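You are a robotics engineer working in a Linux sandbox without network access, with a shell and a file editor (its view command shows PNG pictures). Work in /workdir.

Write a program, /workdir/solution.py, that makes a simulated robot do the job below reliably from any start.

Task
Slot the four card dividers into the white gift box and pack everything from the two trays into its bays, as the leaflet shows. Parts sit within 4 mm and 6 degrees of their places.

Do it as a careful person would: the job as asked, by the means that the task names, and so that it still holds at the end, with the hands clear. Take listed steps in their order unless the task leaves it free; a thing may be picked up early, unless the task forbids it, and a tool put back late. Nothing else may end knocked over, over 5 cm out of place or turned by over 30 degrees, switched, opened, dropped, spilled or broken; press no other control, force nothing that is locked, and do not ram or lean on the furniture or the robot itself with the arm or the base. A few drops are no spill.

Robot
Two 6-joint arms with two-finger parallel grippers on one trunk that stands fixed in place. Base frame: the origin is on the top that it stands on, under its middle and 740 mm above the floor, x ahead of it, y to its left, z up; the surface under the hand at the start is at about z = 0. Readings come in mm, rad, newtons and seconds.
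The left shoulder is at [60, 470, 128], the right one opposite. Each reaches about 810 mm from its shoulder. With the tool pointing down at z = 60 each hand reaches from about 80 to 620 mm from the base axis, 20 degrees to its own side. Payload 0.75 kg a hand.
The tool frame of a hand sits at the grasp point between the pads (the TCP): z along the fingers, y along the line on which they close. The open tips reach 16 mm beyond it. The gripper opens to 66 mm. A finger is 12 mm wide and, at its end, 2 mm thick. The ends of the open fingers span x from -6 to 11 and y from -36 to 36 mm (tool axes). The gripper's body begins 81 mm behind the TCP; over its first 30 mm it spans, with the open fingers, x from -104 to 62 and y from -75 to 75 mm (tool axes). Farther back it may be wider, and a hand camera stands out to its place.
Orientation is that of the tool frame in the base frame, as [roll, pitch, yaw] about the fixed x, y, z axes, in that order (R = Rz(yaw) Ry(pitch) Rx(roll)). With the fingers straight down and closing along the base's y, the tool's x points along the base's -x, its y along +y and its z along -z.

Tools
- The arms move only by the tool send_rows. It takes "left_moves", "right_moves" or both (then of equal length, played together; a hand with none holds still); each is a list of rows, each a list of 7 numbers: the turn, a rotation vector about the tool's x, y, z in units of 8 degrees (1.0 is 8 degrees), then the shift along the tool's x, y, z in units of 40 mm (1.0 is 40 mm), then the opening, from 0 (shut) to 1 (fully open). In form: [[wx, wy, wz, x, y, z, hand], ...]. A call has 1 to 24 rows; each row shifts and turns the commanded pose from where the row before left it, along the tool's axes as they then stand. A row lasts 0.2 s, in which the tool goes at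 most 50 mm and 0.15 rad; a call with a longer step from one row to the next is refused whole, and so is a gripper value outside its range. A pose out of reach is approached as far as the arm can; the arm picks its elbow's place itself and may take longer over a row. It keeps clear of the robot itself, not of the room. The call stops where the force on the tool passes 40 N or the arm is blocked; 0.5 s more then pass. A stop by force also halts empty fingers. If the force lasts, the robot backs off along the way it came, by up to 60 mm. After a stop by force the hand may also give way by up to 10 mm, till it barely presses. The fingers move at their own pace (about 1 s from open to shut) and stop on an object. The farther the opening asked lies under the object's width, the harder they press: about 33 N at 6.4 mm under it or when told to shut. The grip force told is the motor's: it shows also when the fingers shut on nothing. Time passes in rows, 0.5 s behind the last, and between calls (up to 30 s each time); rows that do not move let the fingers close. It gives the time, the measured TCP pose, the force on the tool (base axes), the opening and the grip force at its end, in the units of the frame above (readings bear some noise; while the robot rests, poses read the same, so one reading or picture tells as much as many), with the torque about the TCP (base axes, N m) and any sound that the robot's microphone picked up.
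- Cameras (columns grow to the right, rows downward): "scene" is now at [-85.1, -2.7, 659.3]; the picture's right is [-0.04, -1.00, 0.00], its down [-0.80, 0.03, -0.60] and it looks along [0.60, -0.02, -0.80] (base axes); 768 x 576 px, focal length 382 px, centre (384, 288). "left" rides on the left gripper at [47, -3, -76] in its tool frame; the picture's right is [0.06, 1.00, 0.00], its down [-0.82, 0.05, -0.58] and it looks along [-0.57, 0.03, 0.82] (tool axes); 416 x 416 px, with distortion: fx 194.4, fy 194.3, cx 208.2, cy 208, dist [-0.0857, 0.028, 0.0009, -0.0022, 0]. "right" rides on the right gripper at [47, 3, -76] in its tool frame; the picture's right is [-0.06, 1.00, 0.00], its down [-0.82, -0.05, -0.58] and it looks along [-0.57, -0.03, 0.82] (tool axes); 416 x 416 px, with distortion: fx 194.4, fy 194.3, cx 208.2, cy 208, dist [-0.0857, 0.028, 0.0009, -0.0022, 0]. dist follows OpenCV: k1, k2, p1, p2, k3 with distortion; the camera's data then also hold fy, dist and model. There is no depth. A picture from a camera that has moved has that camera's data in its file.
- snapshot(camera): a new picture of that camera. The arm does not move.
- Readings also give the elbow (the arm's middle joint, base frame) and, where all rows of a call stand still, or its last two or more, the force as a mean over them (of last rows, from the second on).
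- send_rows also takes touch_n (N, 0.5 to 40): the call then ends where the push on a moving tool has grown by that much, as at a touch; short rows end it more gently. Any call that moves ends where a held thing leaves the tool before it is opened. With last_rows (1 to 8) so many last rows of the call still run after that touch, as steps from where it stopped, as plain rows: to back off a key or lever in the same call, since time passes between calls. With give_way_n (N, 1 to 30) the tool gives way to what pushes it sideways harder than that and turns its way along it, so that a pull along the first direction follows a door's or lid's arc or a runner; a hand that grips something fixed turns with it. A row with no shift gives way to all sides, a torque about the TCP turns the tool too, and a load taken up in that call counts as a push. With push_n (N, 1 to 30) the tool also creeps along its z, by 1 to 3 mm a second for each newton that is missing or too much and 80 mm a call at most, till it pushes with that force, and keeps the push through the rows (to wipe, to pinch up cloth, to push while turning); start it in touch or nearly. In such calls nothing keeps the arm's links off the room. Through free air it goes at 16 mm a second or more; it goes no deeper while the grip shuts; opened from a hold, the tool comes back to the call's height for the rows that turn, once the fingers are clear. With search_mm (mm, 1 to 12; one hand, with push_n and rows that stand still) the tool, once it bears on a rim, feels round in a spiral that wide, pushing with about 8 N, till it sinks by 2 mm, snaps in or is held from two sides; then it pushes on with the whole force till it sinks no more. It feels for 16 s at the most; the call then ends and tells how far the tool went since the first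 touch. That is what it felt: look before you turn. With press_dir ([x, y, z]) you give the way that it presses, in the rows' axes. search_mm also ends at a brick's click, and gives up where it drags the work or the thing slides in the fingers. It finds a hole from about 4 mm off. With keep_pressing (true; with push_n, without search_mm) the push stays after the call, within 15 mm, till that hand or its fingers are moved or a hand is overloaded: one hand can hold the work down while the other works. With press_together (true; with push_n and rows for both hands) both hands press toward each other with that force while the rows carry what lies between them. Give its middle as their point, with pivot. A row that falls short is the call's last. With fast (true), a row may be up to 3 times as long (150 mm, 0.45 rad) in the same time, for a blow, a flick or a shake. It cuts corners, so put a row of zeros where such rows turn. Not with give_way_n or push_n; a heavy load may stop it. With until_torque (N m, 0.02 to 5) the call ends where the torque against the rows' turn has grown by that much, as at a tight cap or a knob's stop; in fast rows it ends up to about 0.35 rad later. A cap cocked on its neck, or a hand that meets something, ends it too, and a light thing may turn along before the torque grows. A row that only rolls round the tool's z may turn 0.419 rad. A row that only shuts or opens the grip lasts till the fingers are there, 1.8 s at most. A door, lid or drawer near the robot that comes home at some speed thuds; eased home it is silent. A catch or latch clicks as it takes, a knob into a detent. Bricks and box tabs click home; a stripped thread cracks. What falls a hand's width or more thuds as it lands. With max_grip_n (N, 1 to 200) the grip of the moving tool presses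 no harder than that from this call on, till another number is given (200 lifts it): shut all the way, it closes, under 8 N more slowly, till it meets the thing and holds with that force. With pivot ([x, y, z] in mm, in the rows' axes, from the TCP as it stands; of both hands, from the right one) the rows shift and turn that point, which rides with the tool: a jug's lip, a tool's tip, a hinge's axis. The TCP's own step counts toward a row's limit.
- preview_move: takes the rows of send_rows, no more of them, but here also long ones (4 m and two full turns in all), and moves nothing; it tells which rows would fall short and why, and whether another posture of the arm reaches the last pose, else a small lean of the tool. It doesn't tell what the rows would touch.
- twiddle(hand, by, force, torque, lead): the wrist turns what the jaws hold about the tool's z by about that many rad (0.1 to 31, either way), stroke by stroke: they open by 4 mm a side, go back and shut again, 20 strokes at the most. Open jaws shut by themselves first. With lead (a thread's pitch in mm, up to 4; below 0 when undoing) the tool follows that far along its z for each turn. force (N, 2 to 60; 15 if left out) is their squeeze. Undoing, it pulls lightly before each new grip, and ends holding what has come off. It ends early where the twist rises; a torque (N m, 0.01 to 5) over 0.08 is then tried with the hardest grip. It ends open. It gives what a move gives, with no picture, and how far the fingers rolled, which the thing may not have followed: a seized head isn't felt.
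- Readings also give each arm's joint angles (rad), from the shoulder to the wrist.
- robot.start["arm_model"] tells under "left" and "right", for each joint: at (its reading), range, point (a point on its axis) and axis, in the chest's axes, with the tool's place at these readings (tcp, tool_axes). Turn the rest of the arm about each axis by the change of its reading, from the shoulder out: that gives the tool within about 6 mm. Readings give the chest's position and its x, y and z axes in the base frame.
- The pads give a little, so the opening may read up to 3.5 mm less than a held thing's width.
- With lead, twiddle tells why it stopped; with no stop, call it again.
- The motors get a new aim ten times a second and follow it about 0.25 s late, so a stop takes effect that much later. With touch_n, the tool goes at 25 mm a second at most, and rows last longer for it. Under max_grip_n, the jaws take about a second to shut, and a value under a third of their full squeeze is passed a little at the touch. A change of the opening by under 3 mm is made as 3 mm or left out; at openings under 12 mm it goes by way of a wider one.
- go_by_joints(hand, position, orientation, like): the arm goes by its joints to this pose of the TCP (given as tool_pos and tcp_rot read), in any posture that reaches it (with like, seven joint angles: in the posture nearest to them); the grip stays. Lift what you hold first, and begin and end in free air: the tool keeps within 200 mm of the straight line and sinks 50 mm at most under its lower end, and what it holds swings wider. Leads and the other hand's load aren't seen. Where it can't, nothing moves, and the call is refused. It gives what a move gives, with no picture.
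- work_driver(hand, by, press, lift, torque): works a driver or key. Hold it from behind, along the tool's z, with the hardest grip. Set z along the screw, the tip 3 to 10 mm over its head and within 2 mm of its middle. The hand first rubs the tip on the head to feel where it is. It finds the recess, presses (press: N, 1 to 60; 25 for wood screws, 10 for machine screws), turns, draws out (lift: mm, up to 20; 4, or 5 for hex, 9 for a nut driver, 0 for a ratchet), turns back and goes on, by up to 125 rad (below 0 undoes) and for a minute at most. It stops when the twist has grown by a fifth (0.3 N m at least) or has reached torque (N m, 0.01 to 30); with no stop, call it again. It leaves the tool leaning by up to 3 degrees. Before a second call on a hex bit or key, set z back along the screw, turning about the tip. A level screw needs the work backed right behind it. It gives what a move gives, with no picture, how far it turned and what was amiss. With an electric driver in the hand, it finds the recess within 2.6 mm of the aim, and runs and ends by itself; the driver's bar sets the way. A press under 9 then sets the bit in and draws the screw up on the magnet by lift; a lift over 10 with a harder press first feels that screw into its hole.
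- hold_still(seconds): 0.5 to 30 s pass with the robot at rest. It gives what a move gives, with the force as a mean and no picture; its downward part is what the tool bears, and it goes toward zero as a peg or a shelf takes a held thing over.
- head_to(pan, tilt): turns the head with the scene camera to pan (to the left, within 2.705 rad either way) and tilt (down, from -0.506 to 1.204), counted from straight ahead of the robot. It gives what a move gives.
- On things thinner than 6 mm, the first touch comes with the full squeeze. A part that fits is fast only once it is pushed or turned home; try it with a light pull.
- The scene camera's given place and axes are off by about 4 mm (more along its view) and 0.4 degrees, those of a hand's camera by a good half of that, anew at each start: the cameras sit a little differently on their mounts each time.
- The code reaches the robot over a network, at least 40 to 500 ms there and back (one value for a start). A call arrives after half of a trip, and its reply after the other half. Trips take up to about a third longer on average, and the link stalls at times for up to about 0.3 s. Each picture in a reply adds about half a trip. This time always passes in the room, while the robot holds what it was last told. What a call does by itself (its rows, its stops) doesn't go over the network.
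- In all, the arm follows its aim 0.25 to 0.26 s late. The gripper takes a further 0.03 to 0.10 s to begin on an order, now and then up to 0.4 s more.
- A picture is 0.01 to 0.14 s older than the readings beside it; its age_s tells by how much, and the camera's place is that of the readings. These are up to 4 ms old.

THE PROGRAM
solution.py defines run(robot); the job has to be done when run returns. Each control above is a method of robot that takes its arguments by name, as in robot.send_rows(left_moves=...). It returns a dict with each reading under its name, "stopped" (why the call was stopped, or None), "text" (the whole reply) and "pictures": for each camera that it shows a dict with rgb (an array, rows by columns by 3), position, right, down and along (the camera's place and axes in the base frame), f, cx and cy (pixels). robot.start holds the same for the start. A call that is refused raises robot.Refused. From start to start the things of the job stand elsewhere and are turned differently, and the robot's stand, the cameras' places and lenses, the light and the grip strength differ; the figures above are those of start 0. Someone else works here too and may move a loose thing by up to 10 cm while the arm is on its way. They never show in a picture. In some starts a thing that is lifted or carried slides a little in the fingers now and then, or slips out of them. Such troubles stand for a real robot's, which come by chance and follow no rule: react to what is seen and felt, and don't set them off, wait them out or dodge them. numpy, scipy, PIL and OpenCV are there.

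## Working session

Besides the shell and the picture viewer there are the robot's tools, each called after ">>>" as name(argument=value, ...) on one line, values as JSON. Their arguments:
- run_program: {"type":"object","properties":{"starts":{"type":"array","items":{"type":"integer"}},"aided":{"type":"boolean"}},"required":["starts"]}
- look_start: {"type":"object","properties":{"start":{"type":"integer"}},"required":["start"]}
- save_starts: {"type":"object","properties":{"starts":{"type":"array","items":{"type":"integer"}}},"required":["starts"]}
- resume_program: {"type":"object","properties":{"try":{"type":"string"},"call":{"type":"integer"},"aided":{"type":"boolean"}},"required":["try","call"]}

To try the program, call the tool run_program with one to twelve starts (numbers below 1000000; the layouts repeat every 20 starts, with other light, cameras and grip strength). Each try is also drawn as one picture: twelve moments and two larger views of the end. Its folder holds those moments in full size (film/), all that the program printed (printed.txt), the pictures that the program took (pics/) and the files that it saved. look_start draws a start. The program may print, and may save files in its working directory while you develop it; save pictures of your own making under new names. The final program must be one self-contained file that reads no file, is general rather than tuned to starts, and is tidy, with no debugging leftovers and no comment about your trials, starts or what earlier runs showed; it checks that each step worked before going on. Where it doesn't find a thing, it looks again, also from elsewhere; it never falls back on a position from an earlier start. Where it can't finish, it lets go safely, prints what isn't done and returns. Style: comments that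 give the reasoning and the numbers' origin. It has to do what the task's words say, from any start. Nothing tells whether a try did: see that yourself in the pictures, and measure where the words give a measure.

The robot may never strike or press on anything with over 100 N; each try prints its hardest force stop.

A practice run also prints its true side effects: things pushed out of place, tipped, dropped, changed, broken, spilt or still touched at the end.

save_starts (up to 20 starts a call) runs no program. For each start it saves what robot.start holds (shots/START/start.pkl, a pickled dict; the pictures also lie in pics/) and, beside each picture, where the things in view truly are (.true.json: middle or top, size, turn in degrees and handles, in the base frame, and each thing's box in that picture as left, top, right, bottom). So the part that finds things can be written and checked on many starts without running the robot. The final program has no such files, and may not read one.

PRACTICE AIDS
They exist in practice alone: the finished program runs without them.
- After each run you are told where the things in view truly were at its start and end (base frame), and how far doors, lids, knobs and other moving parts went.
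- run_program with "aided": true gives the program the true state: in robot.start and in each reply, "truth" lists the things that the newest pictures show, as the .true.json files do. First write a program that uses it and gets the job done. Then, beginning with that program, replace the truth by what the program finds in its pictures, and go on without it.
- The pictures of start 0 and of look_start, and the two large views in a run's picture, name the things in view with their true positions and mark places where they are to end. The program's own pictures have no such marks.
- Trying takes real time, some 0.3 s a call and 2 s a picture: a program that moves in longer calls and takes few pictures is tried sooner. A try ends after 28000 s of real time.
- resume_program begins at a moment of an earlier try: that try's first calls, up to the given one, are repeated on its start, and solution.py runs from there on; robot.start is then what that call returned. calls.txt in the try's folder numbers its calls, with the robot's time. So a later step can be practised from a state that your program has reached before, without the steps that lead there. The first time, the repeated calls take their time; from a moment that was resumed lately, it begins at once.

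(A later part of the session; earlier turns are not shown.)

```bash
cd /workdir && awk '/^\[410 /,/^\[482 /' runs/027_start20/log.txt | grep -v "^\[[0-9]* [0-9]*s\] look" | sed -E 's/ +/ /g' | cut -c1-170; ls runs/027_start20 | head -20; sed -n 660,673p runs/027_start20/calls.txt
```

```text
[410 667s] follow tube 0.70/100 on 0.82 TRUE [ 30.6 106.8 18. ] yaw 0 tilt 2 est [ 31.7 106.6 17.8]
[410 667s] PLACED tube 0.70/100 [-2.3 0.1 -0. -0. -0.1 -0.5]
[410 667s] CHECKPOINT 5
[410 667s] route 0.8 s [34.8 57.8 4. 0. 0. 0. ]
[411 672s] == take tube right [ 421.6 -288.3 17.3] grip [-30.5 0. 22.1] [ -0.5 -24.3 3.1] w 23.5
[413 676s] follow tube 0.93/122 on 0.84 TRUE [ -16.5 -267.5 18.1] yaw -10 tilt 2 est [ -16.2 -268.7 17.4]
[416 680s] follow tube 0.89/116 on 0.78 TRUE [ -16.5 -267.5 18.1] yaw -10 tilt 2 est [ -16.3 -268.7 17.4]
[421 687s] follow tube 0.74/110 on 0.68 TRUE [ -16.5 -267.5 18.1] yaw -10 tilt 2 est [ -16.4 -268.7 17.5]
[422 689s] gripped 22.5 7.3 [ 0.5 -1.1 1.1 -0.4 0.1 0.3]
[424 693s] release [ 0.8 0. 15.2 0. 10. 0. ] bottom 14.8 at [34.8 57.8 4. ]
[428 702s] follow tube 0.48/132 on 0.81 TRUE [ 33.3 53.8 110. ] yaw 0 tilt 8 est [ 33.5 53.4 110.6]
[428 702s] inspect z 91.8 off [-3.9 -4.7 0.1 -0.6 0.6 -0.1] miss 4.7 slid 0.9 inhand [-1. -1.5 -0.2]
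[433 707s] follow tube 0.49/153 on 0.80 TRUE [37.3 58. 83. ] yaw 0 tilt 8 est [37.9 57.2 82.5]
[433 707s] inspect z 64.0 off [ 0.6 -0.7 0.5 -0.3 0.3 -0. ] miss 0.8 slid 0.6 inhand [-1.2 -1.1 -0.1]
[438 712s] follow tube 0.50/151 on 0.79 TRUE [36.2 57.2 61. ] yaw 0 tilt 8 est [36.3 56.9 60.3]
[438 712s] inspect z 42.1 off [-0.9 -1. -0.1 -0.1 0.1 -0. ] miss 1.0 slid 0.3 inhand [-1. -1.3 -0.1]
[445 721s] CHASED tube from 0.33 by [ 6.9 0.3 5.7 0.1 -17.9 0. ]
[445 721s] follow tube 0.55/114 on 0.75 TRUE [33.9 57.9 38. ] yaw 0 tilt 9 est [37.6 57.1 36.2]
[445 721s] inspect z 18.9 off [ 4.6 -0.7 0.1 -0.1 -17.2 0.7] miss 3.9 slid 22.7 inhand [ -0.1 2.3 -17.4]
[447 729s] TROUBLE the right arm cannot reach [373. 36. 78.]
[452 742s] release [0. 0. 0. 0. 0. 0.] bottom 1.3 at [125. 0. 0.]
[454 747s] follow tube 0.53/116 on 1.00 TRUE [-244.3 79.8 43.5] yaw -13 tilt 1 est [-242.5 79.3 41.5]
[454 747s] inspect z 29.9 off [-1.8 0.2 -0.3 0.1 0.6 -0.1] miss 1.8 slid 1.1 inhand [ 0.5 1.9 -15.9]
[457 751s] follow tube 0.55/115 on 1.00 TRUE [-242. 80.6 29.5] yaw -13 tilt 1 est [-240.2 79.6 27.1]
[457 751s] inspect z 15.1 off [ 0.5 0.9 -0. 0.1 0. 0.1] miss 1.0 slid 0.4 inhand [ 0.3 2.1 -15.9]
[460 755s] follow tube 0.55/113 on 1.00 TRUE [-242.4 78.6 15.5] yaw -13 tilt 1 est [-240.3 77.6 12.8]
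[460 755s] inspect z 0.6 off [ 0.8 -1.2 0.2 -0.3 -0.2 -0.2] miss 1.4 slid 0.4 inhand [ 0.1 2.4 -15.8]
[462 757s] opened TRUE [-242.4 78.6 13.5] yaw -13 tilt 2 est [-240.3 77.6 12.8]
[466 762s] follow tube 0.90/106 on 1.00 TRUE [-242.3 78.8 13.5] yaw -13 tilt 2 est [-241.6 78.5 13.4]
[466 762s] PLACED tube 0.90/106 [-1. -0.6 -0. -0. 0. -0. ]
[466 762s] route 0.6 s [34.8 57.8 4. 0. 0. 0. ]
[467 768s] == take tube left [123.3 -0.6 13.8] grip [-26.2 0. 23.3] [-0. -8. -0.] w 23.5
[469 772s] follow tube 0.78/124 on 1.00 TRUE [-242.1 79.4 13.7] yaw -13 tilt 2 est [-241.6 79. 13.5]
[472 776s] follow tube 0.89/132 on 1.00 TRUE [-242. 79.7 13.6] yaw -13 tilt 2 est [-241.9 79.4 13.5]
[476 783s] TROUBLE the fingers met something above the tube
calls.txt
cp00.pkl
cp01.pkl
cp02.pkl
cp03.pkl
cp04.pkl
cp05.pkl
film
film.png
log.txt
look000.npz
look001.npz
look002.npz
look003.npz
look004.npz
look005.npz
look006.npz
look007.npz
look008.npz
look009.npz
660 1121.2 s send_rows
661 1121.3 s snapshot
662 1121.5 s snapshot
663 1123.1 s send_rows
664 1124.3 s send_rows
665 1125.2 s send_rows
666 1129.6 s send_rows
667 1129.7 s snapshot
668 1130.9 s send_rows
669 1132.1 s send_rows
670 1132.2 s snapshot
671 1133.8 s send_rows
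672 1135.0 s send_rows
673 1135.9 s send_rows
```

```bash
cd /workdir && awk '/^\[397 /,/^\[481 /' runs/027_start25/log.txt | grep -v "^\[[0-9]* [0-9]*s\] look" | sed -E 's/ +/ /g' | cut -c1-150 | head -60; cat dev.py | head -40; cat lk.py
```

```text
[397 708s] follow tube 0.66/114 on 0.76 TRUE [ 31.8 106.5 17.9] yaw 0 tilt 2 est [ 32.1 106.2 17.8]
[397 708s] PLACED tube 0.66/114 [-1.9 -0.2 -0.1 -0. -0.1 0.3]
[397 708s] CHECKPOINT 5
[397 708s] route 1.0 s [34.8 57.8 4. 0. 0. 0. ]
[398 714s] == take tube right [ 420.7 -299.8 17.4] grip [-28.4 0. 22.9] [ 0. -15.9 -3.4] w 23.5
[400 718s] follow tube 0.85/130 on 0.83 TRUE [ 88.8 -258.5 17.8] yaw -3 tilt 2 est [ 89.3 -259.5 17.1]
[403 723s] follow tube 0.85/137 on 0.83 TRUE [ 88.8 -258.5 17.8] yaw -3 tilt 2 est [ 88.9 -259.4 17.1]
[408 730s] follow tube 0.80/126 on 0.76 TRUE [ 88.8 -258.5 17.8] yaw -3 tilt 2 est [ 88.7 -259.4 17.1]
[409 733s] gripped 23.0 9.8 [ 1.8 -1.3 0.9 -0.1 0.5 -0.5]
[411 737s] release [ 1.9 -0. 14.4 0. 15. -0. ] bottom 9.2 at [34.8 57.8 4. ]
[415 746s] follow tube 0.51/151 on 0.81 TRUE [ 33.6 49.5 116.8] yaw 2 tilt 13 est [ 34.2 49.2 116.8]
[415 746s] inspect z 93.8 off [-5. -8.8 -1.2 -0.7 0.1 1.6] miss 10.4 slid 2.2 inhand [-2.3 -0.3 -0.3]
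[415 746s] release [ 1.9 0. 14.4 0. 15. -0. ] bottom 9.2 at [34.8 57.8 4. ]
[419 751s] follow tube 0.53/166 on 0.80 TRUE [37.7 57.5 88.8] yaw 0 tilt 13 est [38.3 57.2 88.3]
[419 751s] inspect z 65.0 off [-1.2 -0.8 0.2 -0.5 0.4 -0. ] miss 1.2 slid 0.5 inhand [-2.4 0. -0.4]
[424 758s] follow tube 0.56/168 on 0.77 TRUE [37.7 58.5 66.8] yaw 0 tilt 13 est [38.6 57.9 66.5]
[424 758s] inspect z 43.7 off [-0.8 0.1 -0.2 0.1 0. -0.1] miss 0.8 slid 0.2 inhand [-2.4 -0.1 -0.5]
[431 768s] CHASED tube from 0.20 by [ 1.5 -1. 1.3 -0.3 -5.3 -0.7]
[431 768s] follow tube 0.45/128 on 0.69 TRUE [38.7 57.6 33.8] yaw 0 tilt 7 est [38.9 57. 32. ]
[431 768s] inspect z 14.0 off [ 2. -1. -4.6 -0.7 -5.4 -0.6] miss 2.8 slid 7.1 inhand [-1.8 1.2 -6. ]
[435 775s] follow tube 0.65/173 on 0.80 TRUE [39.5 57.6 67.8] yaw 0 tilt 13 est [40.3 57.7 66.9]
[435 775s] inspect z 44.2 off [ 1.1 -0. 0.1 0.4 -0.3 0.1] miss 1.1 slid 0.9 inhand [-1.6 0.7 -6.3]
[443 787s] CHASED tube from 0.22 by [ 2. 0.2 2.9 -0.1 -7.7 -0.2]
[443 787s] follow tube 0.50/133 on 0.73 TRUE [37.5 57.6 35.8] yaw 0 tilt 7 est [38.5 58.1 34.6]
[443 787s] inspect z 18.7 off [ 2.6 0.2 -6.7 -0.3 -7.5 -0.1] miss 3.9 slid 10.5 inhand [ -0.3 1.3 -13.9]
[444 792s] TROUBLE the right arm cannot reach [344. 15. 90.]
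[449 805s] release [0. 0. 0. 0. 0. 0.] bottom 1.3 at [125. 0. 0.]
[451 811s] CHASED tube from 0.30 by [-1.1 -0.6 -4.2 0.1 5.6 -0.7]
[451 811s] follow tube 0.58/122 on 1.00 TRUE [-205.9 46.6 39.7] yaw -1 tilt 4 est [-205.4 46.8 39.1]
[451 811s] inspect z 26.3 off [-2.3 1.7 1.5 0.4 5.6 -0.8] miss 2.4 slid 9.4 inhand [-3.2 2.3 -7.3]
[451 811s] release [0. 0. 0. 0. 0. 0.] bottom 1.3 at [125. 0. 0.]
[454 817s] follow tube 0.48/122 on 1.00 TRUE [-206.9 44.5 27.7] yaw 0 tilt 2 est [-205.6 44.5 26.2]
[454 817s] inspect z 14.8 off [-1.2 -0.7 0.1 0.1 -0.2 0. ] miss 1.3 slid 0.4 inhand [-3.2 2.6 -7.5]
[458 824s] follow tube 0.49/124 on 1.00 TRUE [-206.8 43.7 18.7] yaw 0 tilt 2 est [-205.4 43.7 17.1]
[458 824s] inspect z 5.6 off [-1.1 -1.7 0.2 -0.2 -0.4 0.1] miss 1.8 slid 0.4 inhand [-3.2 2.9 -7.7]
[463 832s] follow tube 0.51/123 on 1.00 TRUE [-205.8 43.7 27.8] yaw 0 tilt 2 est [-204.9 43.9 26.8]
[463 832s] inspect z 15.6 off [-0.7 -1.7 -0.1 -0.2 0.2 0.1] miss 1.8 slid 0.1 inhand [-3.2 2.9 -7.7]
[467 838s] follow tube 0.51/122 on 1.00 TRUE [-205.8 43.7 19.8] yaw 0 tilt 1 est [-204.5 44.3 18.3]
[467 838s] inspect z 7.2 off [-0.4 -1.4 -0.2 -0.1 0.3 0.1] miss 1.5 slid 0.1 inhand [-3.3 2.9 -7.7]
[473 848s] follow tube 0.52/122 on 1.00 TRUE [-205.8 44.7 27.8] yaw 0 tilt 1 est [-204.3 44.7 26.5]
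[473 848s] inspect z 15.3 off [-0.2 -1. -0.1 0. 0.1 0. ] miss 1.1 slid 0.0 inhand [-3.3 2.9 -7.6]
[479 857s] follow tube 0.51/123 on 1.00 TRUE [-204.8 42.4 17.8] yaw 0 tilt 2 est [-203. 42.6 15.9]
[479 857s] inspect z 4.5 off [ 1. -3.1 0.1 -0.7 -0.1 0. ] miss 3.1 slid 0.2 inhand [-3.3 3.1 -7.7]
[480 860s] TROUBLE the tube does not go into its place
[484 869s] release [0. 0. 0. 0. 0. 0.] bottom 1.3 at [125. 0. 0.]
[486 875s] follow tube 0.57/121 on 1.00 TRUE [-206.5 42.1 45.8] yaw 0 tilt 2 est [-205.4 42.4 45.3]
[486 875s] inspect z 34.2 off [-0.8 -0.8 -0.2 -0.2 0.3 0.1] miss 0.8 slid 0.1 inhand [-3.3 2.8 -7.5]
[490 881s] follow tube 0.55/123 on 1.00 TRUE [-205.4 43. 27.8] yaw 0 tilt 2 est [-204.6 43.2 26.6]
[490 881s] inspect z 15.2 off [ 0. 0.1 0. -0.1 -0.1 0. ] miss 0.1 slid 0.2 inhand [-3.3 3. -7.6]
[494 887s] follow tube 0.54/122 on 1.00 TRUE [-206.4 42. 19.8] yaw 0 tilt 2 est [-204.9 42.3 18.7]
[494 887s] inspect z 7.3 off [-0.3 -0.8 0.1 -0.1 -0.1 0.2] miss 0.9 slid 0.2 inhand [-3.3 3.1 -7.6]
[501 900s] follow tube 0.54/122 on 1.00 TRUE [-204.4 42. 28.8] yaw 0 tilt 2 est [-203.9 42.1 27.5]
[501 900s] inspect z 16.1 off [ 0.9 -1. 0.1 0.2 -0.1 -0. ] miss 1.0 slid 0.1 inhand [-3.3 3.2 -7.6]
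[505 907s] follow tube 0.53/122 on 1.00 TRUE [-206.4 43.7 19.7] yaw 0 tilt 1 est [-205.3 43.5 18.8]
[505 907s] inspect z 7.5 off [-0.5 0.7 0. 0.7 0. -0.1] miss 0.8 slid 0.1 inhand [-3.3 3.3 -7.7]
[512 919s] follow tube 0.56/122 on 1.00 TRUE [-205.5 40.6 27.8] yaw 0 tilt 2 est [-204.3 40.7 26.4]
[512 919s] inspect z 14.9 off [ 0.6 -2.2 0.1 -0.1 -0.2 -0.1] miss 2.3 slid 0.1 inhand [-3.3 3.4 -7.7]
[516 925s] follow tube 0.53/121 on 1.00 TRUE [-206.4 42.7 19.8] yaw 0 tilt 1 est [-205.1 42.7 17.9]
[516 925s] inspect z 6.6 off [-0.4 -0.1 0.1 0.4 -0.1 0.1] miss 0.5 slid 0.1 inhand [-3.3 3.4 -7.7]
[517 929s] TROUBLE the tube does not go into its place
import glob,pickle,json,sys,time
from PIL import Image
exec(compile(''.join(open(f).read() for f in sorted(glob.glob('/workdir/src/[a-y]_*.py'))),'all','exec'))
open('/workdir/all','w').write(''.join(open(f).read() for f in sorted(glob.glob('/workdir/src/[a-y]_*.py'))))
np.set_printoptions(precision=2, suppress=True, linewidth=170)
def loadpic(path):
    d=json.load(open(path.replace('.png','.json'))); d['rgb']=np.array(Image.open(path).convert('RGB')); return d
def overlay(view,ol,good=None,scale=3,crop=None,rot=False):
    im=cv2.resize(view.rgb,None,fx=scale,fy=scale,interpolation=cv2.INTER_CUBIC)
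    if ol is not None:
      for i,p in enumerate(getattr(ol,'uv',ol)):
        g=1 if good is None else good[i]
        cv2.circle(im,tuple(int(k) for k in np.round(((p+0.5)*scale-0.5)*16)),int(12),(0,220,0) if g>0.4 else (255,0,0),-1,cv2.LINE_AA,4)
    if crop: im=im[crop[1]*scale:crop[3]*scale,crop[0]*scale:crop[2]*scale]
    return im[::-1,::-1] if rot else im
def save(ims,cols,name='v/a.png'):
    h=max(i.shape[0] for i in ims);w=max(i.shape[1] for i in ims)
    W=np.zeros((h*((len(ims)+cols-1)//cols),w*cols,3),np.uint8)
    for k,i in enumerate(ims): W[(k//cols)*h:(k//cols)*h+i.shape[0],(k%cols)*w:(k%cols)*w+i.shape[1]]=i
    Image.fromarray(W).save(name)
def toolpose(r,side):
    T=np.eye(4);T[:3,3]=r[side+'_tool_pos'];T[:3,:3]=Rotation.from_euler('xyz',r[side+'_tcp_rot']).as_matrix();return T
def ortho(view,T,xr,yr,z,res=0.5,grid=10,lab=20):
    xs=np.arange(xr[1],xr[0],-res)-res/2; ys=np.arange(yr[1],yr[0],-res)-res/2
    X,Y=np.meshgrid(xs,ys,indexing='ij'); uv=view.project(apply(T,np.stack([X,Y,X*0+z],-1))).astype(np.float32)
    im=cv2.remap(view.rgb,uv,None,cv2.INTER_CUBIC)
    if grid:
        for x in range(int(np.ceil(xr[0]/grid))*grid,int(xr[1])+1,grid):
            for y in range(int(np.ceil(yr[0]/grid))*grid,int(yr[1])+1,grid):
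                r,c=int(round((xr[1]-x)/res)),int(round((yr[1]-y)/res)); im[max(r-1,0):r+1,max(c-1,0):c+1]=(255,0,0) if x%50 or y%50 else (0,0,255)
        for x in range(int(np.ceil(xr[0]/lab))*lab,int(xr[1])+1,lab): cv2.putText(im,str(x),(0,int((xr[1]-x)/res)+4),0,0.4,(0,255,255),1)
        for y in range(int(np.ceil(yr[0]/lab))*lab,int(yr[1])+1,lab): cv2.putText(im,str(y),(int((yr[1]-y)/res)-12,12),0,0.4,(0,255,255),1)
    return im
NAMES={'white gift box':'box','short divider':'short divider','long divider':'long divider','bottle insert':'insert','gift bottle':'bottle','spare battery':'battery','travel charger':'charger','cream gift tube':'tube','coiled cable':'cable','tea carton':'tea'}
def truth_world(s,things=None):
    W=[]
    for t in things or json.load(open(f'/workdir/shots/{s}/pics/000_scene.true.json'))['things']:
        k=NAMES[t['name']];yaw=t['yaw']+(0 if k=='short divider' else 90)
        T=pose(*t['centre'][:2],0 if k=='box' else 4,yaw);W.append([k,T])
        if k=='long divider': W.append(['tray',T@pose(-112.6,0.3,-4)])
"""lk.py run looks... : overlay montage"""
from dev import *
import dev
def load(run,n):
    d=pickle.loads(np.load(f'{run}/look{n:03d}.npz')['d'].tobytes());d['pic']['rgb']=cv2.imdecode(d['pic']['rgb'],1);return d
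_s=open('/workdir/shim.py').read();exec(_s[_s.index('def state'):_s.index('_look=')]);CALLS=[0]
if __name__=='__main__':
    run=glob.glob('runs/'+sys.argv[1]+'*'+sys.argv[2])[0];ims=[];sc=float(sys.argv[3])
    for n in sys.argv[4:]:
        raw=n.endswith('r');n=int(n.rstrip('r'));d=load(run,n);v=View(d['pic'])
        im=overlay(v,None if raw else d['uv'],d['fit'],2,rot=d['arm'] is not None,crop=None if d['arm'] else (130,130,650,450)).copy()
        im=cv2.resize(im,None,fx=sc/2,fy=sc/2,interpolation=cv2.INTER_AREA);cv2.putText(im,str(n),(5,20),0,0.7,(255,255,0),2);ims.append(im)
    save(ims,max(1,min(len(ims),int(1400//max(i.shape[1] for i in ims)))))
```

```bash
cd /workdir && cat src/c_things.py; diff src_025/i_plan.py src/i_plan.py | grep -n -A12 -B3 "centred\|DRIFTS" | head -60; python3 ev.py 025; python3 ev.py 021
```

```text
# ----------------------------------------------------------------------------
# The kit. Sizes are measured from close pictures. Each frame has its origin in the middle of
# the thing's underside, with the axes it has in the packed box: x to the back, y to the left.
# ----------------------------------------------------------------------------
WHITE, BOARD, CARD, BLACK = (235, 230, 220), (255, 246, 230), (215, 185, 140), (45, 43, 40)
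BOX_X, BOX_Y, RIM, WALL = 95.0, 129.5, 62.0, 2.5
FLOOR = 4.0                                   # of the box and of the trays
SLOTS_Y, SLOT_X = (81.3, 34.3, -56.8), -27.5  # the middles between the pairs of guide ribs
CARD_TOP = FLOOR + 36
HOLES = (-16.1, 16.1)                         # of the insert
LEAFLET = 500.0                               # its stand begins behind the trays, this far from the robot


def box_shape():
    x, y = BOX_X - WALL, BOX_Y - WALL
    solids = [block((-x, x), (-y, y), (0, FLOOR), (205, 198, 185), spacing=20)]
    for s in (-1, 1):
        solids += [block((s * x, s * BOX_X), (-BOX_Y, BOX_Y), (0, RIM), BOARD),
                   block((-BOX_X, BOX_X), (s * y, s * BOX_Y), (0, RIM), BOARD)]
        for k in (-1, 1):
            solids += [block((s * x, s * (x - 3)), (slot + 2.4 * k, slot + 4.8 * k), (FLOOR, CARD_TOP), WHITE)
                       for slot in SLOTS_Y]
            solids.append(block((SLOT_X + 2.4 * k, SLOT_X + 4.8 * k), (s * y, s * (y - 3)), (FLOOR, CARD_TOP), WHITE))
    return Shape(solids)


def tray_shape():
    solids = [block((-139, 139), (-139, 139), (0, FLOOR), (98, 88, 78), spacing=20)]
    for s in (-1, 1):
        solids += [block((s * 133.2, s * 140), (-137, 137), (0, 11), (92, 64, 45), 2, 4),
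                   block((-137, 137), (s * 133.2, s * 140), (0, 11), (92, 64, 45), 2, 4)]
    return Shape(solids)


def short_divider_shape():
    """It has a notch from above, with a flared mouth, where the long divider crosses."""
    solids = [block((-91.3, 91.3), (-1.5, 1.5), (0, 18), CARD)]
    for s in (-1, 1):
        side = [(s * 91.3, 1), (s * 91.3, 36), (SLOT_X + s * 2.2, 1), (SLOT_X + s * 2.2, 33), (SLOT_X + s * 3.9, 36)]
        solids.append(Solid([(x, y, z) for x, z in side for y in (-1.5, 1.5)], CARD))
    return Shape(solids)


def long_divider_shape():
    """It has three slits from below."""
    ends = [126] + [slot + s * 2.2 for slot in SLOTS_Y for s in (1, -1)] + [-126]
    return Shape([block((-1.5, 1.5), (-126, 126), (18, 36), CARD)]
                 + [block((-1.5, 1.5), ends[i:i + 2], (0, 35), CARD) for i in (0, 2, 4, 6)])


def tube_shape():
    """As it lies: on its shoulder and its crimp, the axis sloping by 4.7 degrees."""
    lying = pose(z=10.3, pitch=4.7)
    profiles = [(-56.3, 11), (-55.6, 11.7), (-38, 11.7), (-36.8, 10.5)], [(-36.8, 10.5), (-34.5, 12)]
    cap, shoulder = ([(x, u, v) for x, r in profile for u, v in ring(r, r)] for profile in profiles)
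    crimp = list(itertools.product([55.6], (-19.5, 19.5), (-0.4, 0.4)))
    return Shape([Solid(apply(lying, cap), BLACK), Solid(apply(lying, shoulder + crimp), WHITE)])


def cable_shape():
    """An oval coil of twelve pieces with a black strap across it. As a spiral, it is thicker on one side."""
    def section(turn):
        way = np.array([np.cos(turn), np.sin(turn)])
        outer, inner = (27.5, 18.5) * way + (0, 1), (20, 12) * way + (0.5, -1)
        return [(*spot, z) for side, top in ((outer, outer - way), (inner, inner + way))
                for spot, z in ((top, 1), (side, 3), (side, 14.5), (top, 16.5))]
    coil = [Solid(section(k * np.pi / 6) + section((k + 1) * np.pi / 6), (225, 218, 198)) for k in range(12)]
    return Shape(coil + [block((-4.9, 4.9), (-19.3, 19.3), (0.7, 17.3), BLACK, 2)])


def brick(length, width, height, colour, round_off=0.0):
    return block((-length / 2, length / 2), (-width / 2, width / 2), (0, height), colour, round_off)


def towel_shape():
    towel = brick(108, 40.6, 18, (255, 250, 240), 4)
    band = [(x, y * 1.01, z * 1.01) for x in (-12, 12) for _, y, z in towel.points]
    return Shape([towel, Solid(band, (210, 168, 110))])


SHAPES = {
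    'box': box_shape(),
    'tray': tray_shape(),
    'short divider': short_divider_shape(),
    'long divider': long_divider_shape(),
    'tube': tube_shape(),
    'charger': Shape([brick(48, 32.3, 24, WHITE, 2.1)]),
    # The insert's two holes are drawn as dark discs.
    'insert': Shape([brick(54, 66, 30, (215, 188, 140))]
                    + [turned([(15.5, 29), (15.5, 30.1)], (95, 75, 50), y) for y in HOLES]),
    'dental kit': Shape([brick(112, 27, 16.5, (88, 150, 130))]),
    'comb': Shape([brick(112, 27, 16.5, (215, 135, 150))]),
    'cotton buds': Shape([brick(112, 27, 16.5, (130, 165, 75))]),
    'cable': cable_shape(),
    'tea': Shape([brick(54, 38, 30, (220, 195, 50))]),
    'towel': towel_shape(),
    'battery': Shape([brick(100.5, 28, 64, (72, 110, 195), 4.6),
                      block((-42, 42), (-14.05, -13), (6, 56), (175, 178, 175), spacing=100)]),  # its label
    'bottle': Shape([turned([(13, 0), (14.1, 1), (14.1, 55), (9.5, 66)], (170, 95, 48)),
                     turned([(10, 66), (10, 83.7), (9.7, 84)], BLACK),
                     turned([(14.2, 11.5), (14.2, 43.5)], (255, 230, 175))], is_round=True),
}
FURNITURE = ('box', 'tray')
LARGE = 160.0  # only their shapes have a greater radius
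13-> TURNING_GRIPS = {kind: turning_grips(SHAPES[kind], force)
14->                  for kind, force in (('battery', 33), ('bottle', 25), ('charger', 15), ('insert', 8), ('tea', 8))}
15-38a51
16:> DRIFTS = {'tube': (-1.5, 0), 'charger': (-1.3, 0), 'battery': (0, 0.8)}  # how far these move as they drop, measured
17-55,57c68,77
18-<     return abs(yaw_of(T @ DOWN)) < 120 - 5 * spare and all(
19-<         arm.stretch(X) < 591 - 7 * spare and arm.joints_for(X, margin=0.1 + 0.1 * spare) is not None
20-<         for X in (raised(T, rise), T))
21----
22->     def easy(X):
23->         q = arm.joints_for(X, margin=0.1 + 0.1 * spare) if arm.stretch(X) < 591 - 7 * spare and arm.has_room(X) else None
24->         return q is not None and abs(q[3]) < 1.5 and q[4] > 0.25  # a nearly straight wrist would whirl round
25-> 
26->     return abs(yaw_of(T @ DOWN)) < 120 - 5 * spare and easy(raised(T, rise)) and easy(T)
27-> 
28-> 
--
36-<     """
37----
38->     """Where to let go for a place: up to 2 mm off it, in the middle of the room that ribs and neighbours leave."""
39:>     place = Place(place.holder, place.local @ pose(*-np.array(DRIFTS.get(thing.kind, (0, 0)))))
40->     # Of a tube, only the corners of the thin crimp come near the ribs.
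41-106a126
42->             X = shifted(X, (0, -apply(X, shape.middle)[1], 0))  # a long edge slides as the thing sinks, its middle falls straight
43-137c157
44-<         total = grip.cost + abs(yaw_of(ends[1] @ DOWN)) / 200 + sum(max(0, arm.stretch(T) - 540) for T in ends) / 40
45----
46->         total = grip.cost + sum(strain(arm, T) for T in ends)
47-167c187
48-< def stopovers(world, thing):
49----
50-> def stopovers(world, thing, stances=(UP,), yaws=(0, 90)):
51-172,173c192,194
025_start0 worst 2.7 bot(-1.2,2.1) bat(-1.6,2.2) bat(-1.4,2.0) chg(-1.2,-1.0) tube(-1.8,-1.3) tube(-0.9,1.4) cab(1.2,-1.2)
025_start7 worst 3.2 ins(1.5,0.5) bot(1.7,0.5) bot(3.2,0.3)! bat(-0.4,3.0)! bat(-2.0,2.4)! cab(1.4,-0.5)
025_start8 worst 3.7 ins(2.5,0.2 -3°) bot(2.7,-0.7) bot(3.4,-0.9)! bat(-1.4,3.5)! bat(-1.6,1.5) chg(-2.1,-0.4) chg(-0.7,-2.3) tube(-1.1,-1.6) tube(-1.7,-0.5) cab(0.7,-2.5)
025_start9 worst 3.9 ins(3.1,0.8)! bot(2.3,-0.1) bot(3.8,0.7)! bat(-0.7,3.7)! bat(-1.2,1.7) cab(0.6,-1.9) tea(1.2,1.6)
025_start10 worst 456.7 sd(-204.8,12.7)!! sd(-204.8,59.7)!! sd(-204.8,150.8)!! ld(164.9,299.6 3°)!! ins(-11.2,294.0 3°)!! bot(-0.9,-259.9)!! bot(-0.9,-292.1)!! bat(-86.6,448.4 3°)!! bat(-86.6,416.4 3°)!! chg(-17.3,176.3 3°)!! chg(-17.3,223.4 3°)!! tube(79.4,-324.7)!! tube(79.4,-277.6)!! cab(54.8,193.9 -87°)!! tea(70.5,-368.4 89°)!!
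025_start11 worst 3.3 ins(2.2,-0.7) bot(2.0,-0.8) bat(0.2,3.3)! bat(-0.9,1.3) tube(-1.5,-0.4) cab(1.0,-1.2)
025_start12 worst 476.3 ins(1.6,-0.4) bot(32.9,-250.5 9°)!! bot(32.9,-282.7 9°)!! bat(-113.5,462.5 6°)!! bat(-113.5,430.5 6°)!! chg(-3.0,-1.3 3°)! tube(-2.5,-0.9) tube(-1.5,1.0) cab(-0.5,-1.7)
025_start15 worst 4.0 sd(1.7,0.7) ins(3.6,-1.1)! bot(3.3,-1.0)! bot(4.0,-0.2)!! bat(1.4,2.4) chg(0.1,-2.5) chg(-1.0,-3.4)! tube(-1.9,-0.6) tube(-1.9,0.5) cab(0.9,-2.6) tea(1.0,-1.2)
025_start17 worst 488.6 ld(-144.1,158.3 -4°)!! ins(46.1,338.4 -4°)!! bot(-6.9,-244.2 -5°)!! bot(-6.9,-276.4 -5°)!! bat(-9.7,488.5 -4°)!! bat(-9.7,456.5 -4°)!! chg(51.1,220.7 -4°)!! chg(51.1,267.8 -4°)!! tube(83.0,-320.2 -5°)!! tube(83.0,-273.1 -5°)!! cab(111.9,229.8 86°)!! tea(62.6,-356.7 85°)!!
025_start19 worst 2.9 bat(-1.3,2.6) bat(-2.5,0.7) tube(-1.4,-0.5) tube(-1.1,1.2) tea(0.4,1.8)
021_start3 worst 3.6 ins(3.1,-0.1)! bot(2.6,-0.1) bot(3.5,0.9)! bat(-0.3,1.8) tube(-2.8,0.4) tube(-1.2,-2.6) cab(0.8,-2.5) tea(0.3,1.8)
021_start4 worst 3.4 bot(1.7,0.1) bat(-0.4,3.4)! chg(-1.1,-1.2) chg(-1.7,-0.3) tube(-1.4,-1.3) cab(0.9,-1.4) tea(-1.1,1.8)
021_start5 worst 3.4 ins(2.2,1.0) bot(2.2,1.1) bot(3.3,0.9)! bat(-0.8,2.0) tube(-2.7,-1.1) tube(-2.9,0.0) cab(0.8,-1.7)
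021_start6 worst 4.3 ins(1.7,1.4) bot(2.0,2.5)! bot(2.4,1.3) bat(-2.0,3.8)!! bat(-0.6,1.9) chg(1.5,-0.2 -3°) chg(1.5,0.9) tube(-0.5,1.9) cab(1.5,-0.3) tea(0.4,2.2)
```

```bash
cd /workdir && awk '/^\[374 /,/^\[447 /' runs/027_start22/log.txt | grep -v "^\[[0-9]* [0-9]*s\] look" | sed -E 's/ +/ /g' | cut -c1-150 | head -70; cat t62.py; python3 t62.py 027 | tail -60
```

```text
[374 631s] CHASED tube from 0.09 by [-2.9 -0. -8.9 -0. 24. -0.1]
[374 631s] follow tube 0.50/154 on 0.80 TRUE [ 31.7 106.7 94. ] yaw 0 tilt 36 est [ 37.3 107.6 102. ]
[374 631s] inspect z 70.8 off [-2.3 1.3 19.6 0.2 24.4 0.2] miss 13.4 slid 33.0 inhand [-8.8 -0.3 24.1]
[374 631s] release [ 1.8 -0. 37. -0. 15. 0. ] bottom 31.6 at [ 34.8 106.4 4. ]
[378 639s] CHASED tube from 0.34 by [ -4.5 -0.5 -10.6 0. 13.7 -0.5]
[378 639s] follow tube 0.60/117 on 0.77 TRUE [ 35.7 106.7 87.1] yaw 0 tilt 27 est [ 35.6 107. 85.7]
[378 639s] inspect z 50.9 off [-9.9 0.5 10.6 -0.4 13.6 -0.4] miss 10.6 slid 24.0 inhand [-8.2 5. 37.9]
[383 648s] follow tube 0.48/125 on 0.75 TRUE [ 38.6 105.7 96.1] yaw 0 tilt 13 est [ 39.1 105.8 95.1]
[383 648s] inspect z 72.2 off [-0.2 -0.6 -0.2 -0.1 -0.2 0. ] miss 0.6 slid 0.2 inhand [-8.2 5. 37.9]
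[389 656s] follow tube 0.52/107 on 0.71 TRUE [ 39.8 106.7 68. ] yaw 0 tilt 14 est [ 39.4 106.4 66.8]
[389 656s] inspect z 43.5 off [-0.1 -0. 0.4 -0.1 0.4 -0.1] miss 0.2 slid 0.5 inhand [-8.3 5. 38.3]
[393 660s] follow tube 0.48/102 on 0.71 TRUE [ 39.8 106.7 56. ] yaw 0 tilt 13 est [ 40. 106.6 55.3]
[393 660s] inspect z 32.2 off [ 0.5 0.2 0.3 -0. 0.2 0.1] miss 0.7 slid 0.3 inhand [-8.3 4.9 38.6]
[395 663s] opened TRUE [ 33.9 101.7 18. ] yaw 4 tilt 2 est [ 40.4 106.7 55.4]
[400 668s] follow tube 0.39/119 on 0.72 TRUE [ 33.8 101.7 18. ] yaw 4 tilt 2 est [ 33.9 103.2 17.6]
[400 668s] PLACED tube 0.39/119 [-0.1 -3.2 -0.2 -0.1 0.4 1.6]
[400 668s] == ease tube [ 1.4 -1.7 -0.2 -0.1 0.4 1.6]
[405 680s] follow tube 0.45/107 on 0.76 TRUE [ 33.7 101.8 18.1] yaw 4 tilt 2 est [ 32.7 101.3 17.7]
[415 702s] force [ 0. 0. -3.] tip [320.6 61.4 25.5]
[416 704s] force [ 0. 0. -3.] tip [319.7 66.5 26.1]
[417 706s] force [-0.1 0.8 -3. ] tip [319.8 71. 25.6]
[418 707s] force [ 0. 0. -3.] tip [319.8 71.1 25.6]
[418 707s] drag [-0.4 5.7 -0. ] went [-0.8 9.6 0. ]
[423 713s] CHASED tube from 0.23 by [-2.2 -8.5 3. -0.7 0.4 1.3]
[423 713s] follow tube 0.64/105 on 0.78 TRUE [ 32.6 100.8 18.2] yaw 5 tilt 2 est [31. 99.9 20.4]
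[423 713s] EASED tube 0.64/105 [-1.5 -5.1 2.6 -0.8 0.2 5.4]
[423 713s] == ease tube [-1.5 -5.1 2.6 -0.8 0.2 5.4]
[428 725s] follow tube 0.53/105 on 0.76 TRUE [ 32.6 100.9 18.3] yaw 5 tilt 2 est [ 31. 100. 20.3]
[438 746s] force [ 0. 0. -3.] tip [318.9 61.5 26.8]
[439 748s] force [ 0. 0. -3.] tip [318.3 68.6 26.4]
[440 750s] force [ 0.2 1.1 -3. ] tip [318.7 72.3 26.4]
[441 751s] force [ 0. 0. -3.] tip [318.6 72.3 26.4]
[441 751s] drag [ 1.2 8.1 -0. ] went [-0.2 10.8 -0. ]
[446 757s] CHASED tube from 0.31 by [ 0. -7.2 0. 0. 0.3 -1.6]
[446 757s] follow tube 0.64/101 on 0.78 TRUE [34.4 99.9 18.4] yaw 5 tilt 2 est [ 32.4 100.1 20. ]
[446 757s] EASED tube 0.64/101 [-0.1 -4.9 2.2 -0.6 0.1 5.6]
[446 757s] == ease tube [-0.1 -4.9 2.2 -0.6 0.1 5.6]
[451 768s] follow tube 0.58/107 on 0.77 TRUE [34.4 99.9 18.4] yaw 5 tilt 2 est [32.4 99.9 19.9]
[461 790s] force [ 0. 0. -3.] tip [320.6 61.8 26. ]
[462 793s] force [ 0. 0. -3.] tip [319.7 71. 25.8]
[463 794s] force [ 0. 0. -3.] tip [319.7 71.1 26.1]
[463 794s] drag [-0.2 8.3 -0. ] went [-0.9 9.2 -0. ]
[468 800s] CHASED tube from 0.31 by [-0.2 -7.9 0.3 0.5 0.2 -1. ]
[468 800s] follow tube 0.74/99 on 0.77 TRUE [34.4 99.9 18.4] yaw 5 tilt 2 est [32.5 99.9 19.8]
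[468 800s] EASED tube 0.74/99 [ 0.1 -5. 1.9 0. 0.1 5.4]
[468 800s] == ease tube [ 0.1 -5. 1.9 0. 0.1 5.4]
[473 812s] follow tube 0.61/108 on 0.78 TRUE [34.4 99.9 18.5] yaw 5 tilt 2 est [32.5 99.9 19.6]
[483 833s] force [ 0. 0. -3.] tip [320.4 61. 26.3]
[484 836s] force [ 0. 0. -3.] tip [319.7 70. 26.1]
[485 837s] force [ 0. 0. -3.] tip [319.8 70.1 26. ]
[485 837s] drag [-0.2 8.3 -0. ] went [-0.7 9. -0. ]
[490 843s] CHASED tube from 0.28 by [-0.2 -8.1 0.8 -0.9 0.2 -0.8]
[490 843s] follow tube 0.68/117 on 0.78 TRUE [ 33.3 100. 18.5] yaw 5 tilt 2 est [32.8 99.9 19.9]
[490 843s] EASED tube 0.68/117 [ 0.3 -5.1 2. -0.8 -0.1 5.9]
[490 843s] == ease tube [ 0.3 -5.1 2. -0.8 -0.1 5.9]
[495 854s] follow tube 0.54/106 on 0.76 TRUE [ 33.3 100. 18.5] yaw 5 tilt 2 est [32.7 99.3 20. ]
[505 876s] force [ 0. 0. -3.] tip [321.1 59.5 25.5]
[506 879s] force [ 0. 0. -3.] tip [320.2 68.5 26.2]
[507 880s] force [ 0. 0. -3.] tip [320.2 68.5 26.2]
[507 880s] drag [-0.5 9. -0. ] went [-0.9 9. 0. ]
[512 886s] CHASED tube from 0.24 by [ 0.4 -6.1 -0.1 -0.2 0.2 -1.3]
[512 886s] follow tube 0.70/115 on 0.78 TRUE [ 33.3 100. 18.6] yaw 5 tilt 2 est [32.9 99.8 19.5]
[512 886s] EASED tube 0.70/115 [ 0.5 -5.2 1.7 -0.8 -0.1 6. ]
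[512 886s] == ease tube [ 0.5 -5.2 1.7 -0.8 -0.1 6. ]
[517 897s] follow tube 0.57/119 on 0.77 TRUE [ 33.3 100. 18.6] yaw 5 tilt 2 est [33. 99.7 19.4]
[527 919s] force [ 0. 0. -3.] tip [322.1 61.6 25.7]
[528 922s] force [ 0. 0. -3.] tip [321.3 70. 25.7]
[529 923s] force [-0.1 1.2 -3. ] tip [320.7 74.3 25.5]
[530 924s] force [ 0. 0. -3.] tip [320.8 73.9 25.7]
[530 924s] drag [-0.7 8.7 -0. ] went [-1.4 12.7 -0. ]
import re,glob,numpy as np,sys
np.set_printoptions(precision=1,suppress=True)
V=lambda s:np.array([float(x) for x in re.findall(r'-?\d+\.\d*',s)])
for f in sorted(sum((glob.glob('runs/%s_start*/log.txt'%r) for r in sys.argv[1:]),[])):
    for l in open(f):
        b=l.split('] ',1)[1]
        if b.startswith('== ease'): k=b[8:b.index('[')];e0=V(b);n=0;T=[]
        if b.startswith('  force'): n+=1
        if b.startswith(' follow') and 'TRUE' in b:
            try: T.append(V(b[b.index('TRUE'):])[:2])
            except NameError: pass
        if b.startswith(' drag'): d=V(b)
        if b.startswith('EASED'):
            e1=V(b[b.index('['):]);u=d[:2]/np.linalg.norm(d[:2])
            if n: print(f[5:16],'%-8s'%k[:8],'want %.1f went %.1f est %.1f'%(d[:2]@u,d[3:5]@u,(e1-e0)[:2]@u),'true %.1f'%((T[-1]-T[0])@u) if len(T)>1 else '        ','n',n-2,e0[[0,1,5]],'->',e1[[0,1,5]])
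027_start22 tube     want 9.0 went 9.0 est -0.1 true 0.0 n 1 [ 0.3 -5.1  5.9] -> [ 0.5 -5.2  6. ]
027_start22 tube     want 8.7 went 12.8 est 0.0 true -0.1 n 2 [ 0.5 -5.2  6. ] -> [ 1.2 -5.1  5.8]
027_start22 tube     want 9.4 went 9.5 est -0.3 true -0.0 n 1 [ 1.2 -5.1  5.8] -> [ 0.9 -5.4  5.9]
027_start22 tube     want 8.8 went 10.7 est 9.1 true 3.0 n 1 [ 0.9 -5.4  5.9] -> [0.5 3.7 6.6]
027_start22 tube     want 3.7 went 4.1 est 6.0 true 1.6 n 1 [ 1.5 -4.4 -4.9] -> [-3.6 -0.4  1.6]
027_start22 tube     want 3.8 went 3.7 est 2.3 true 2.2 n 3 [-3.6 -0.4  1.6] -> [-1.4  0.4  0.8]
027_start22 charger  want 2.7 went 2.5 est 1.8 true 2.1 n 2 [-0.   2.4  0.5] -> [ 0.5  0.6 -0. ]
027_start22 charger  want 2.2 went 2.0 est 1.9 true 2.1 n 3 [ 2.   0.7 -1.9] -> [ 0.   1.  -1.9]
027_start22 dental k want 2.2 went 2.5 est 1.2          n 5 [-2.1 -0.1  0.3] -> [-0.9  0.   0.4]
027_start22 cotton b want 2.2 went 2.3 est 1.4          n 3 [-2.3 -0.1 -0.1] -> [-0.9  0.3 -0.4]
027_start22 cotton b want 1.9 went 2.0 est 1.8          n 3 [-0.1  1.8 -0.4] -> [-0.7 -0.1 -0.2]
027_start22 dental k want 1.7 went 1.8 est 1.5          n 3 [ 0.2 -1.7  0.1] -> [-0.1 -0.1  0.4]
027_start22 towel    want 1.1 went 1.2 est 0.8          n 3 [-0.3 -1.  -0.4] -> [-0.2 -0.1 -0.8]
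027_start22 tube     want 8.5 went 10.3 est -1.0 true 0.0 n 1 [ 1.1 -4.3  6.8] -> [ 1.2 -5.3  6. ]
027_start22 tube     want 9.0 went 10.9 est 0.2 true 0.0 n 1 [ 1.2 -5.3  6. ] -> [ 0.7 -5.2  6.1]
027_start22 tube     want 8.4 went 8.2 est 5.4 true 0.0 n 1 [ 0.7 -5.2  6.1] -> [-0.1  0.1 11.1]
027_start22 tube     want 0.7 went 0.5 est 0.4 true 1.0 n 3 [-0.1  0.1 11.1] -> [ 0.9 -4.7  7.1]
027_start23 tube     want 5.0 went 6.6 est 6.2 true 7.1 n 2 [ 1.9  2.9 -2.9] -> [ 0.4 -3.2  2.6]
027_start23 tube     want 5.0 went 6.7 est -1.3 true -1.0 n 2 [ 0.4 -3.2  2.6] -> [-0.1 -4.5  1. ]
027_start23 tube     want 3.4 went 3.6 est 4.1 true 3.9 n 2 [-0.1 -4.5  1. ] -> [-0.2 -0.4  1.8]
027_start23 charger  want 3.3 went 4.7 est 4.1 true 3.4 n 4 [ 2.2  2.1 -0.5] -> [-0.6 -0.9 -0.3]
027_start23 dental k want 2.0 went 3.8 est 2.2          n 4 [-0.6 -2.1 -0.1] -> [-0.3  0.1  0.4]
027_start23 cotton b want 1.5 went 1.3 est 0.5          n 4 [-0.4  1.5  0.1] -> [-0.6  1.   0. ]
027_start23 towel    want 1.8 went 1.5 est 0.6          n 3 [-0.5 -1.6 -0. ] -> [-0.4 -0.9 -0.1]
027_start23 towel    want 0.9 went 0.8 est 0.6          n 2 [-0.4 -0.9 -0.1] -> [-0.2 -0.3 -0.1]
027_start24 charger  want 3.8 went 4.0 est 3.6 true 3.4 n 3 [2.  2.7 2.1] -> [ 0.  -0.3  4. ]
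027_start24 charger  want 1.3 went 1.0 est 1.6 true 1.8 n 1 [ 0.  -0.3  4. ] -> [-0.7  1.3  4.6]
027_start24 charger  want 3.0 went 4.4 est 4.0 true 3.0 n 3 [-0.7  1.3  4.6] -> [ 0.7 -2.5  4.9]
027_start24 dental k want 2.2 went 2.1 est 1.1          n 3 [-2.3 -1.4  0.2] -> [-1.8  0.   0.4]
027_start24 dental k want 1.6 went 2.1 est 1.3          n 4 [-0.6 -1.6  0.3] -> [-0.9 -0.2  0.4]
027_start24 tea      want 3.2 went 3.7 est 2.5 true 3.0 n 3 [ 0.2 -3.  -0.3] -> [ 0.8 -0.5 -0.3]
027_start24 towel    want 1.5 went 1.6 est 1.5          n 6 [ 0.8 -1.8  0. ] -> [ 0.3 -0.4 -0.3]
027_start24 towel    want 2.2 went 2.4 est 2.2          n 4 [-0.2 -2.5  0.2] -> [ 0.3 -0.4  0.2]
027_start26 charger  want 4.1 went 5.4 est 4.9 true 6.2 n 3 [3.  2.3 0.2] -> [-0.8 -0.8  0.2]
027_start26 dental k want 2.3 went 2.8 est 2.2          n 5 [-2.7  0.1 -0.2] -> [-0.5  0.3 -0.1]
027_start26 towel    want 2.7 went 2.7 est 1.9          n 4 [-2.3 -0.4  0.4] -> [-0.5  0.7  0.3]
027_start27 tube     want 3.1 went 3.1 est 0.5 true 0.0 n 2 [-0.6  1.3 -3.2] -> [-0.7  0.7 -2.4]
027_start27 charger  want 4.5 went 6.0 est 4.3 true 3.2 n 3 [1.6 3.7 0.2] -> [ 0.9 -0.6  0.8]
027_start27 dental k want 2.1 went 4.1 est 1.9          n 6 [-2.4  0.4 -0.6] -> [-0.6  1.2  0.4]
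027_start27 cotton b want 1.6 went 1.6 est 0.5          n 6 [-2.1  0.2  0.1] -> [-1.6  0.5  0.1]
027_start27 cotton b want 2.3 went 2.1 est 1.6          n 4 [-0.8  2.   0.1] -> [-0.7  0.3  0.2]
027_start27 cable    want 3.2 went 4.2 est 4.0 true 3.7 n 2 [0.1 3.1 1.4] -> [-1.1 -1.   1.4]
027_start27 towel    want 1.6 went 1.3 est 1.1          n 5 [ 0.7 -1.3 -0.3] -> [-0.  -0.5 -0.4]
027_start27 towel    want 0.5 went 0.4 est 0.0          n 3 [-0.  -0.5 -0.4] -> [ 0.4 -0.3 -0.4]
027_start28 charger  want 3.4 went 3.5 est 2.6 true 3.0 n 2 [-0.1  2.9  0.8] -> [0.8 0.3 1. ]
027_start28 dental k want 2.0 went 1.9 est 0.4          n 4 [-2.1  0.   0. ] -> [-1.8  0.6 -0.1]
027_start28 cotton b want 26.6 went 28.9 est 31.3          n 1 [-12.9  27.1   0. ] -> [-3.6 -3.  -2.5]
027_start28 dental k want 1.3 went 0.9 est 0.0          n 3 [-0.6 -1.5 -0.3] -> [-0.2 -1.6 -0.1]
027_start28 cotton b want 1.5 went 1.2 est 1.0          n 1 [-0.7  1.4 -0.3] -> [-0.9  0.3 -0.6]
027_start28 dental k want 1.8 went 3.2 est 1.3          n 5 [-0.3 -1.4 -0.1] -> [-0.7 -0.1  0.2]
027_start28 cable    want 3.0 went 3.6 est 2.3 true 3.0 n 2 [ 0.3  2.8 -0.3] -> [-0.3  0.5 -0.3]
027_start29 tube     want 2.6 went 2.6 est -0.8 true 0.0 n 1 [ 0.7 -0.1  3.1] -> [ 0.5 -1.   2.7]
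027_start29 charger  want 3.8 went 3.6 est 2.9 true 3.5 n 2 [1.4 2.9 0.3] -> [ 1.7 -0.3  0.1]
027_start29 dental k want 1.6 went 1.4 est 1.1          n 5 [-2.3  1.  -0.2] -> [-1.2  0.2  0.3]
027_start29 cotton b want 1.5 went 2.2 est 1.2          n 7 [-2.   0.3 -0.3] -> [-0.7  0.3 -0.4]
027_start29 dental k want 1.4 went 1.1 est 0.7          n 3 [-0.1 -1.9 -0.1] -> [ 0.8 -1.4 -0.2]
027_start29 cotton b want 1.7 went 1.4 est 1.1          n 4 [ 0.2  1.7 -0.2] -> [ 0.3  0.6 -0.1]
027_start29 tea      want 2.5 went 3.9 est 1.7 true 3.0 n 3 [-0.  -2.5  0.4] -> [ 0.6 -0.8  0.5]
027_start29 towel    want 1.2 went 1.6 est 1.4          n 3 [ 0.1 -1.3  0.5] -> [0.3 0.1 0.2]
027_start29 towel    want 2.2 went 2.2 est 1.5          n 6 [-2.1  0.7  0.3] -> [-0.5  0.6  0.2]
```

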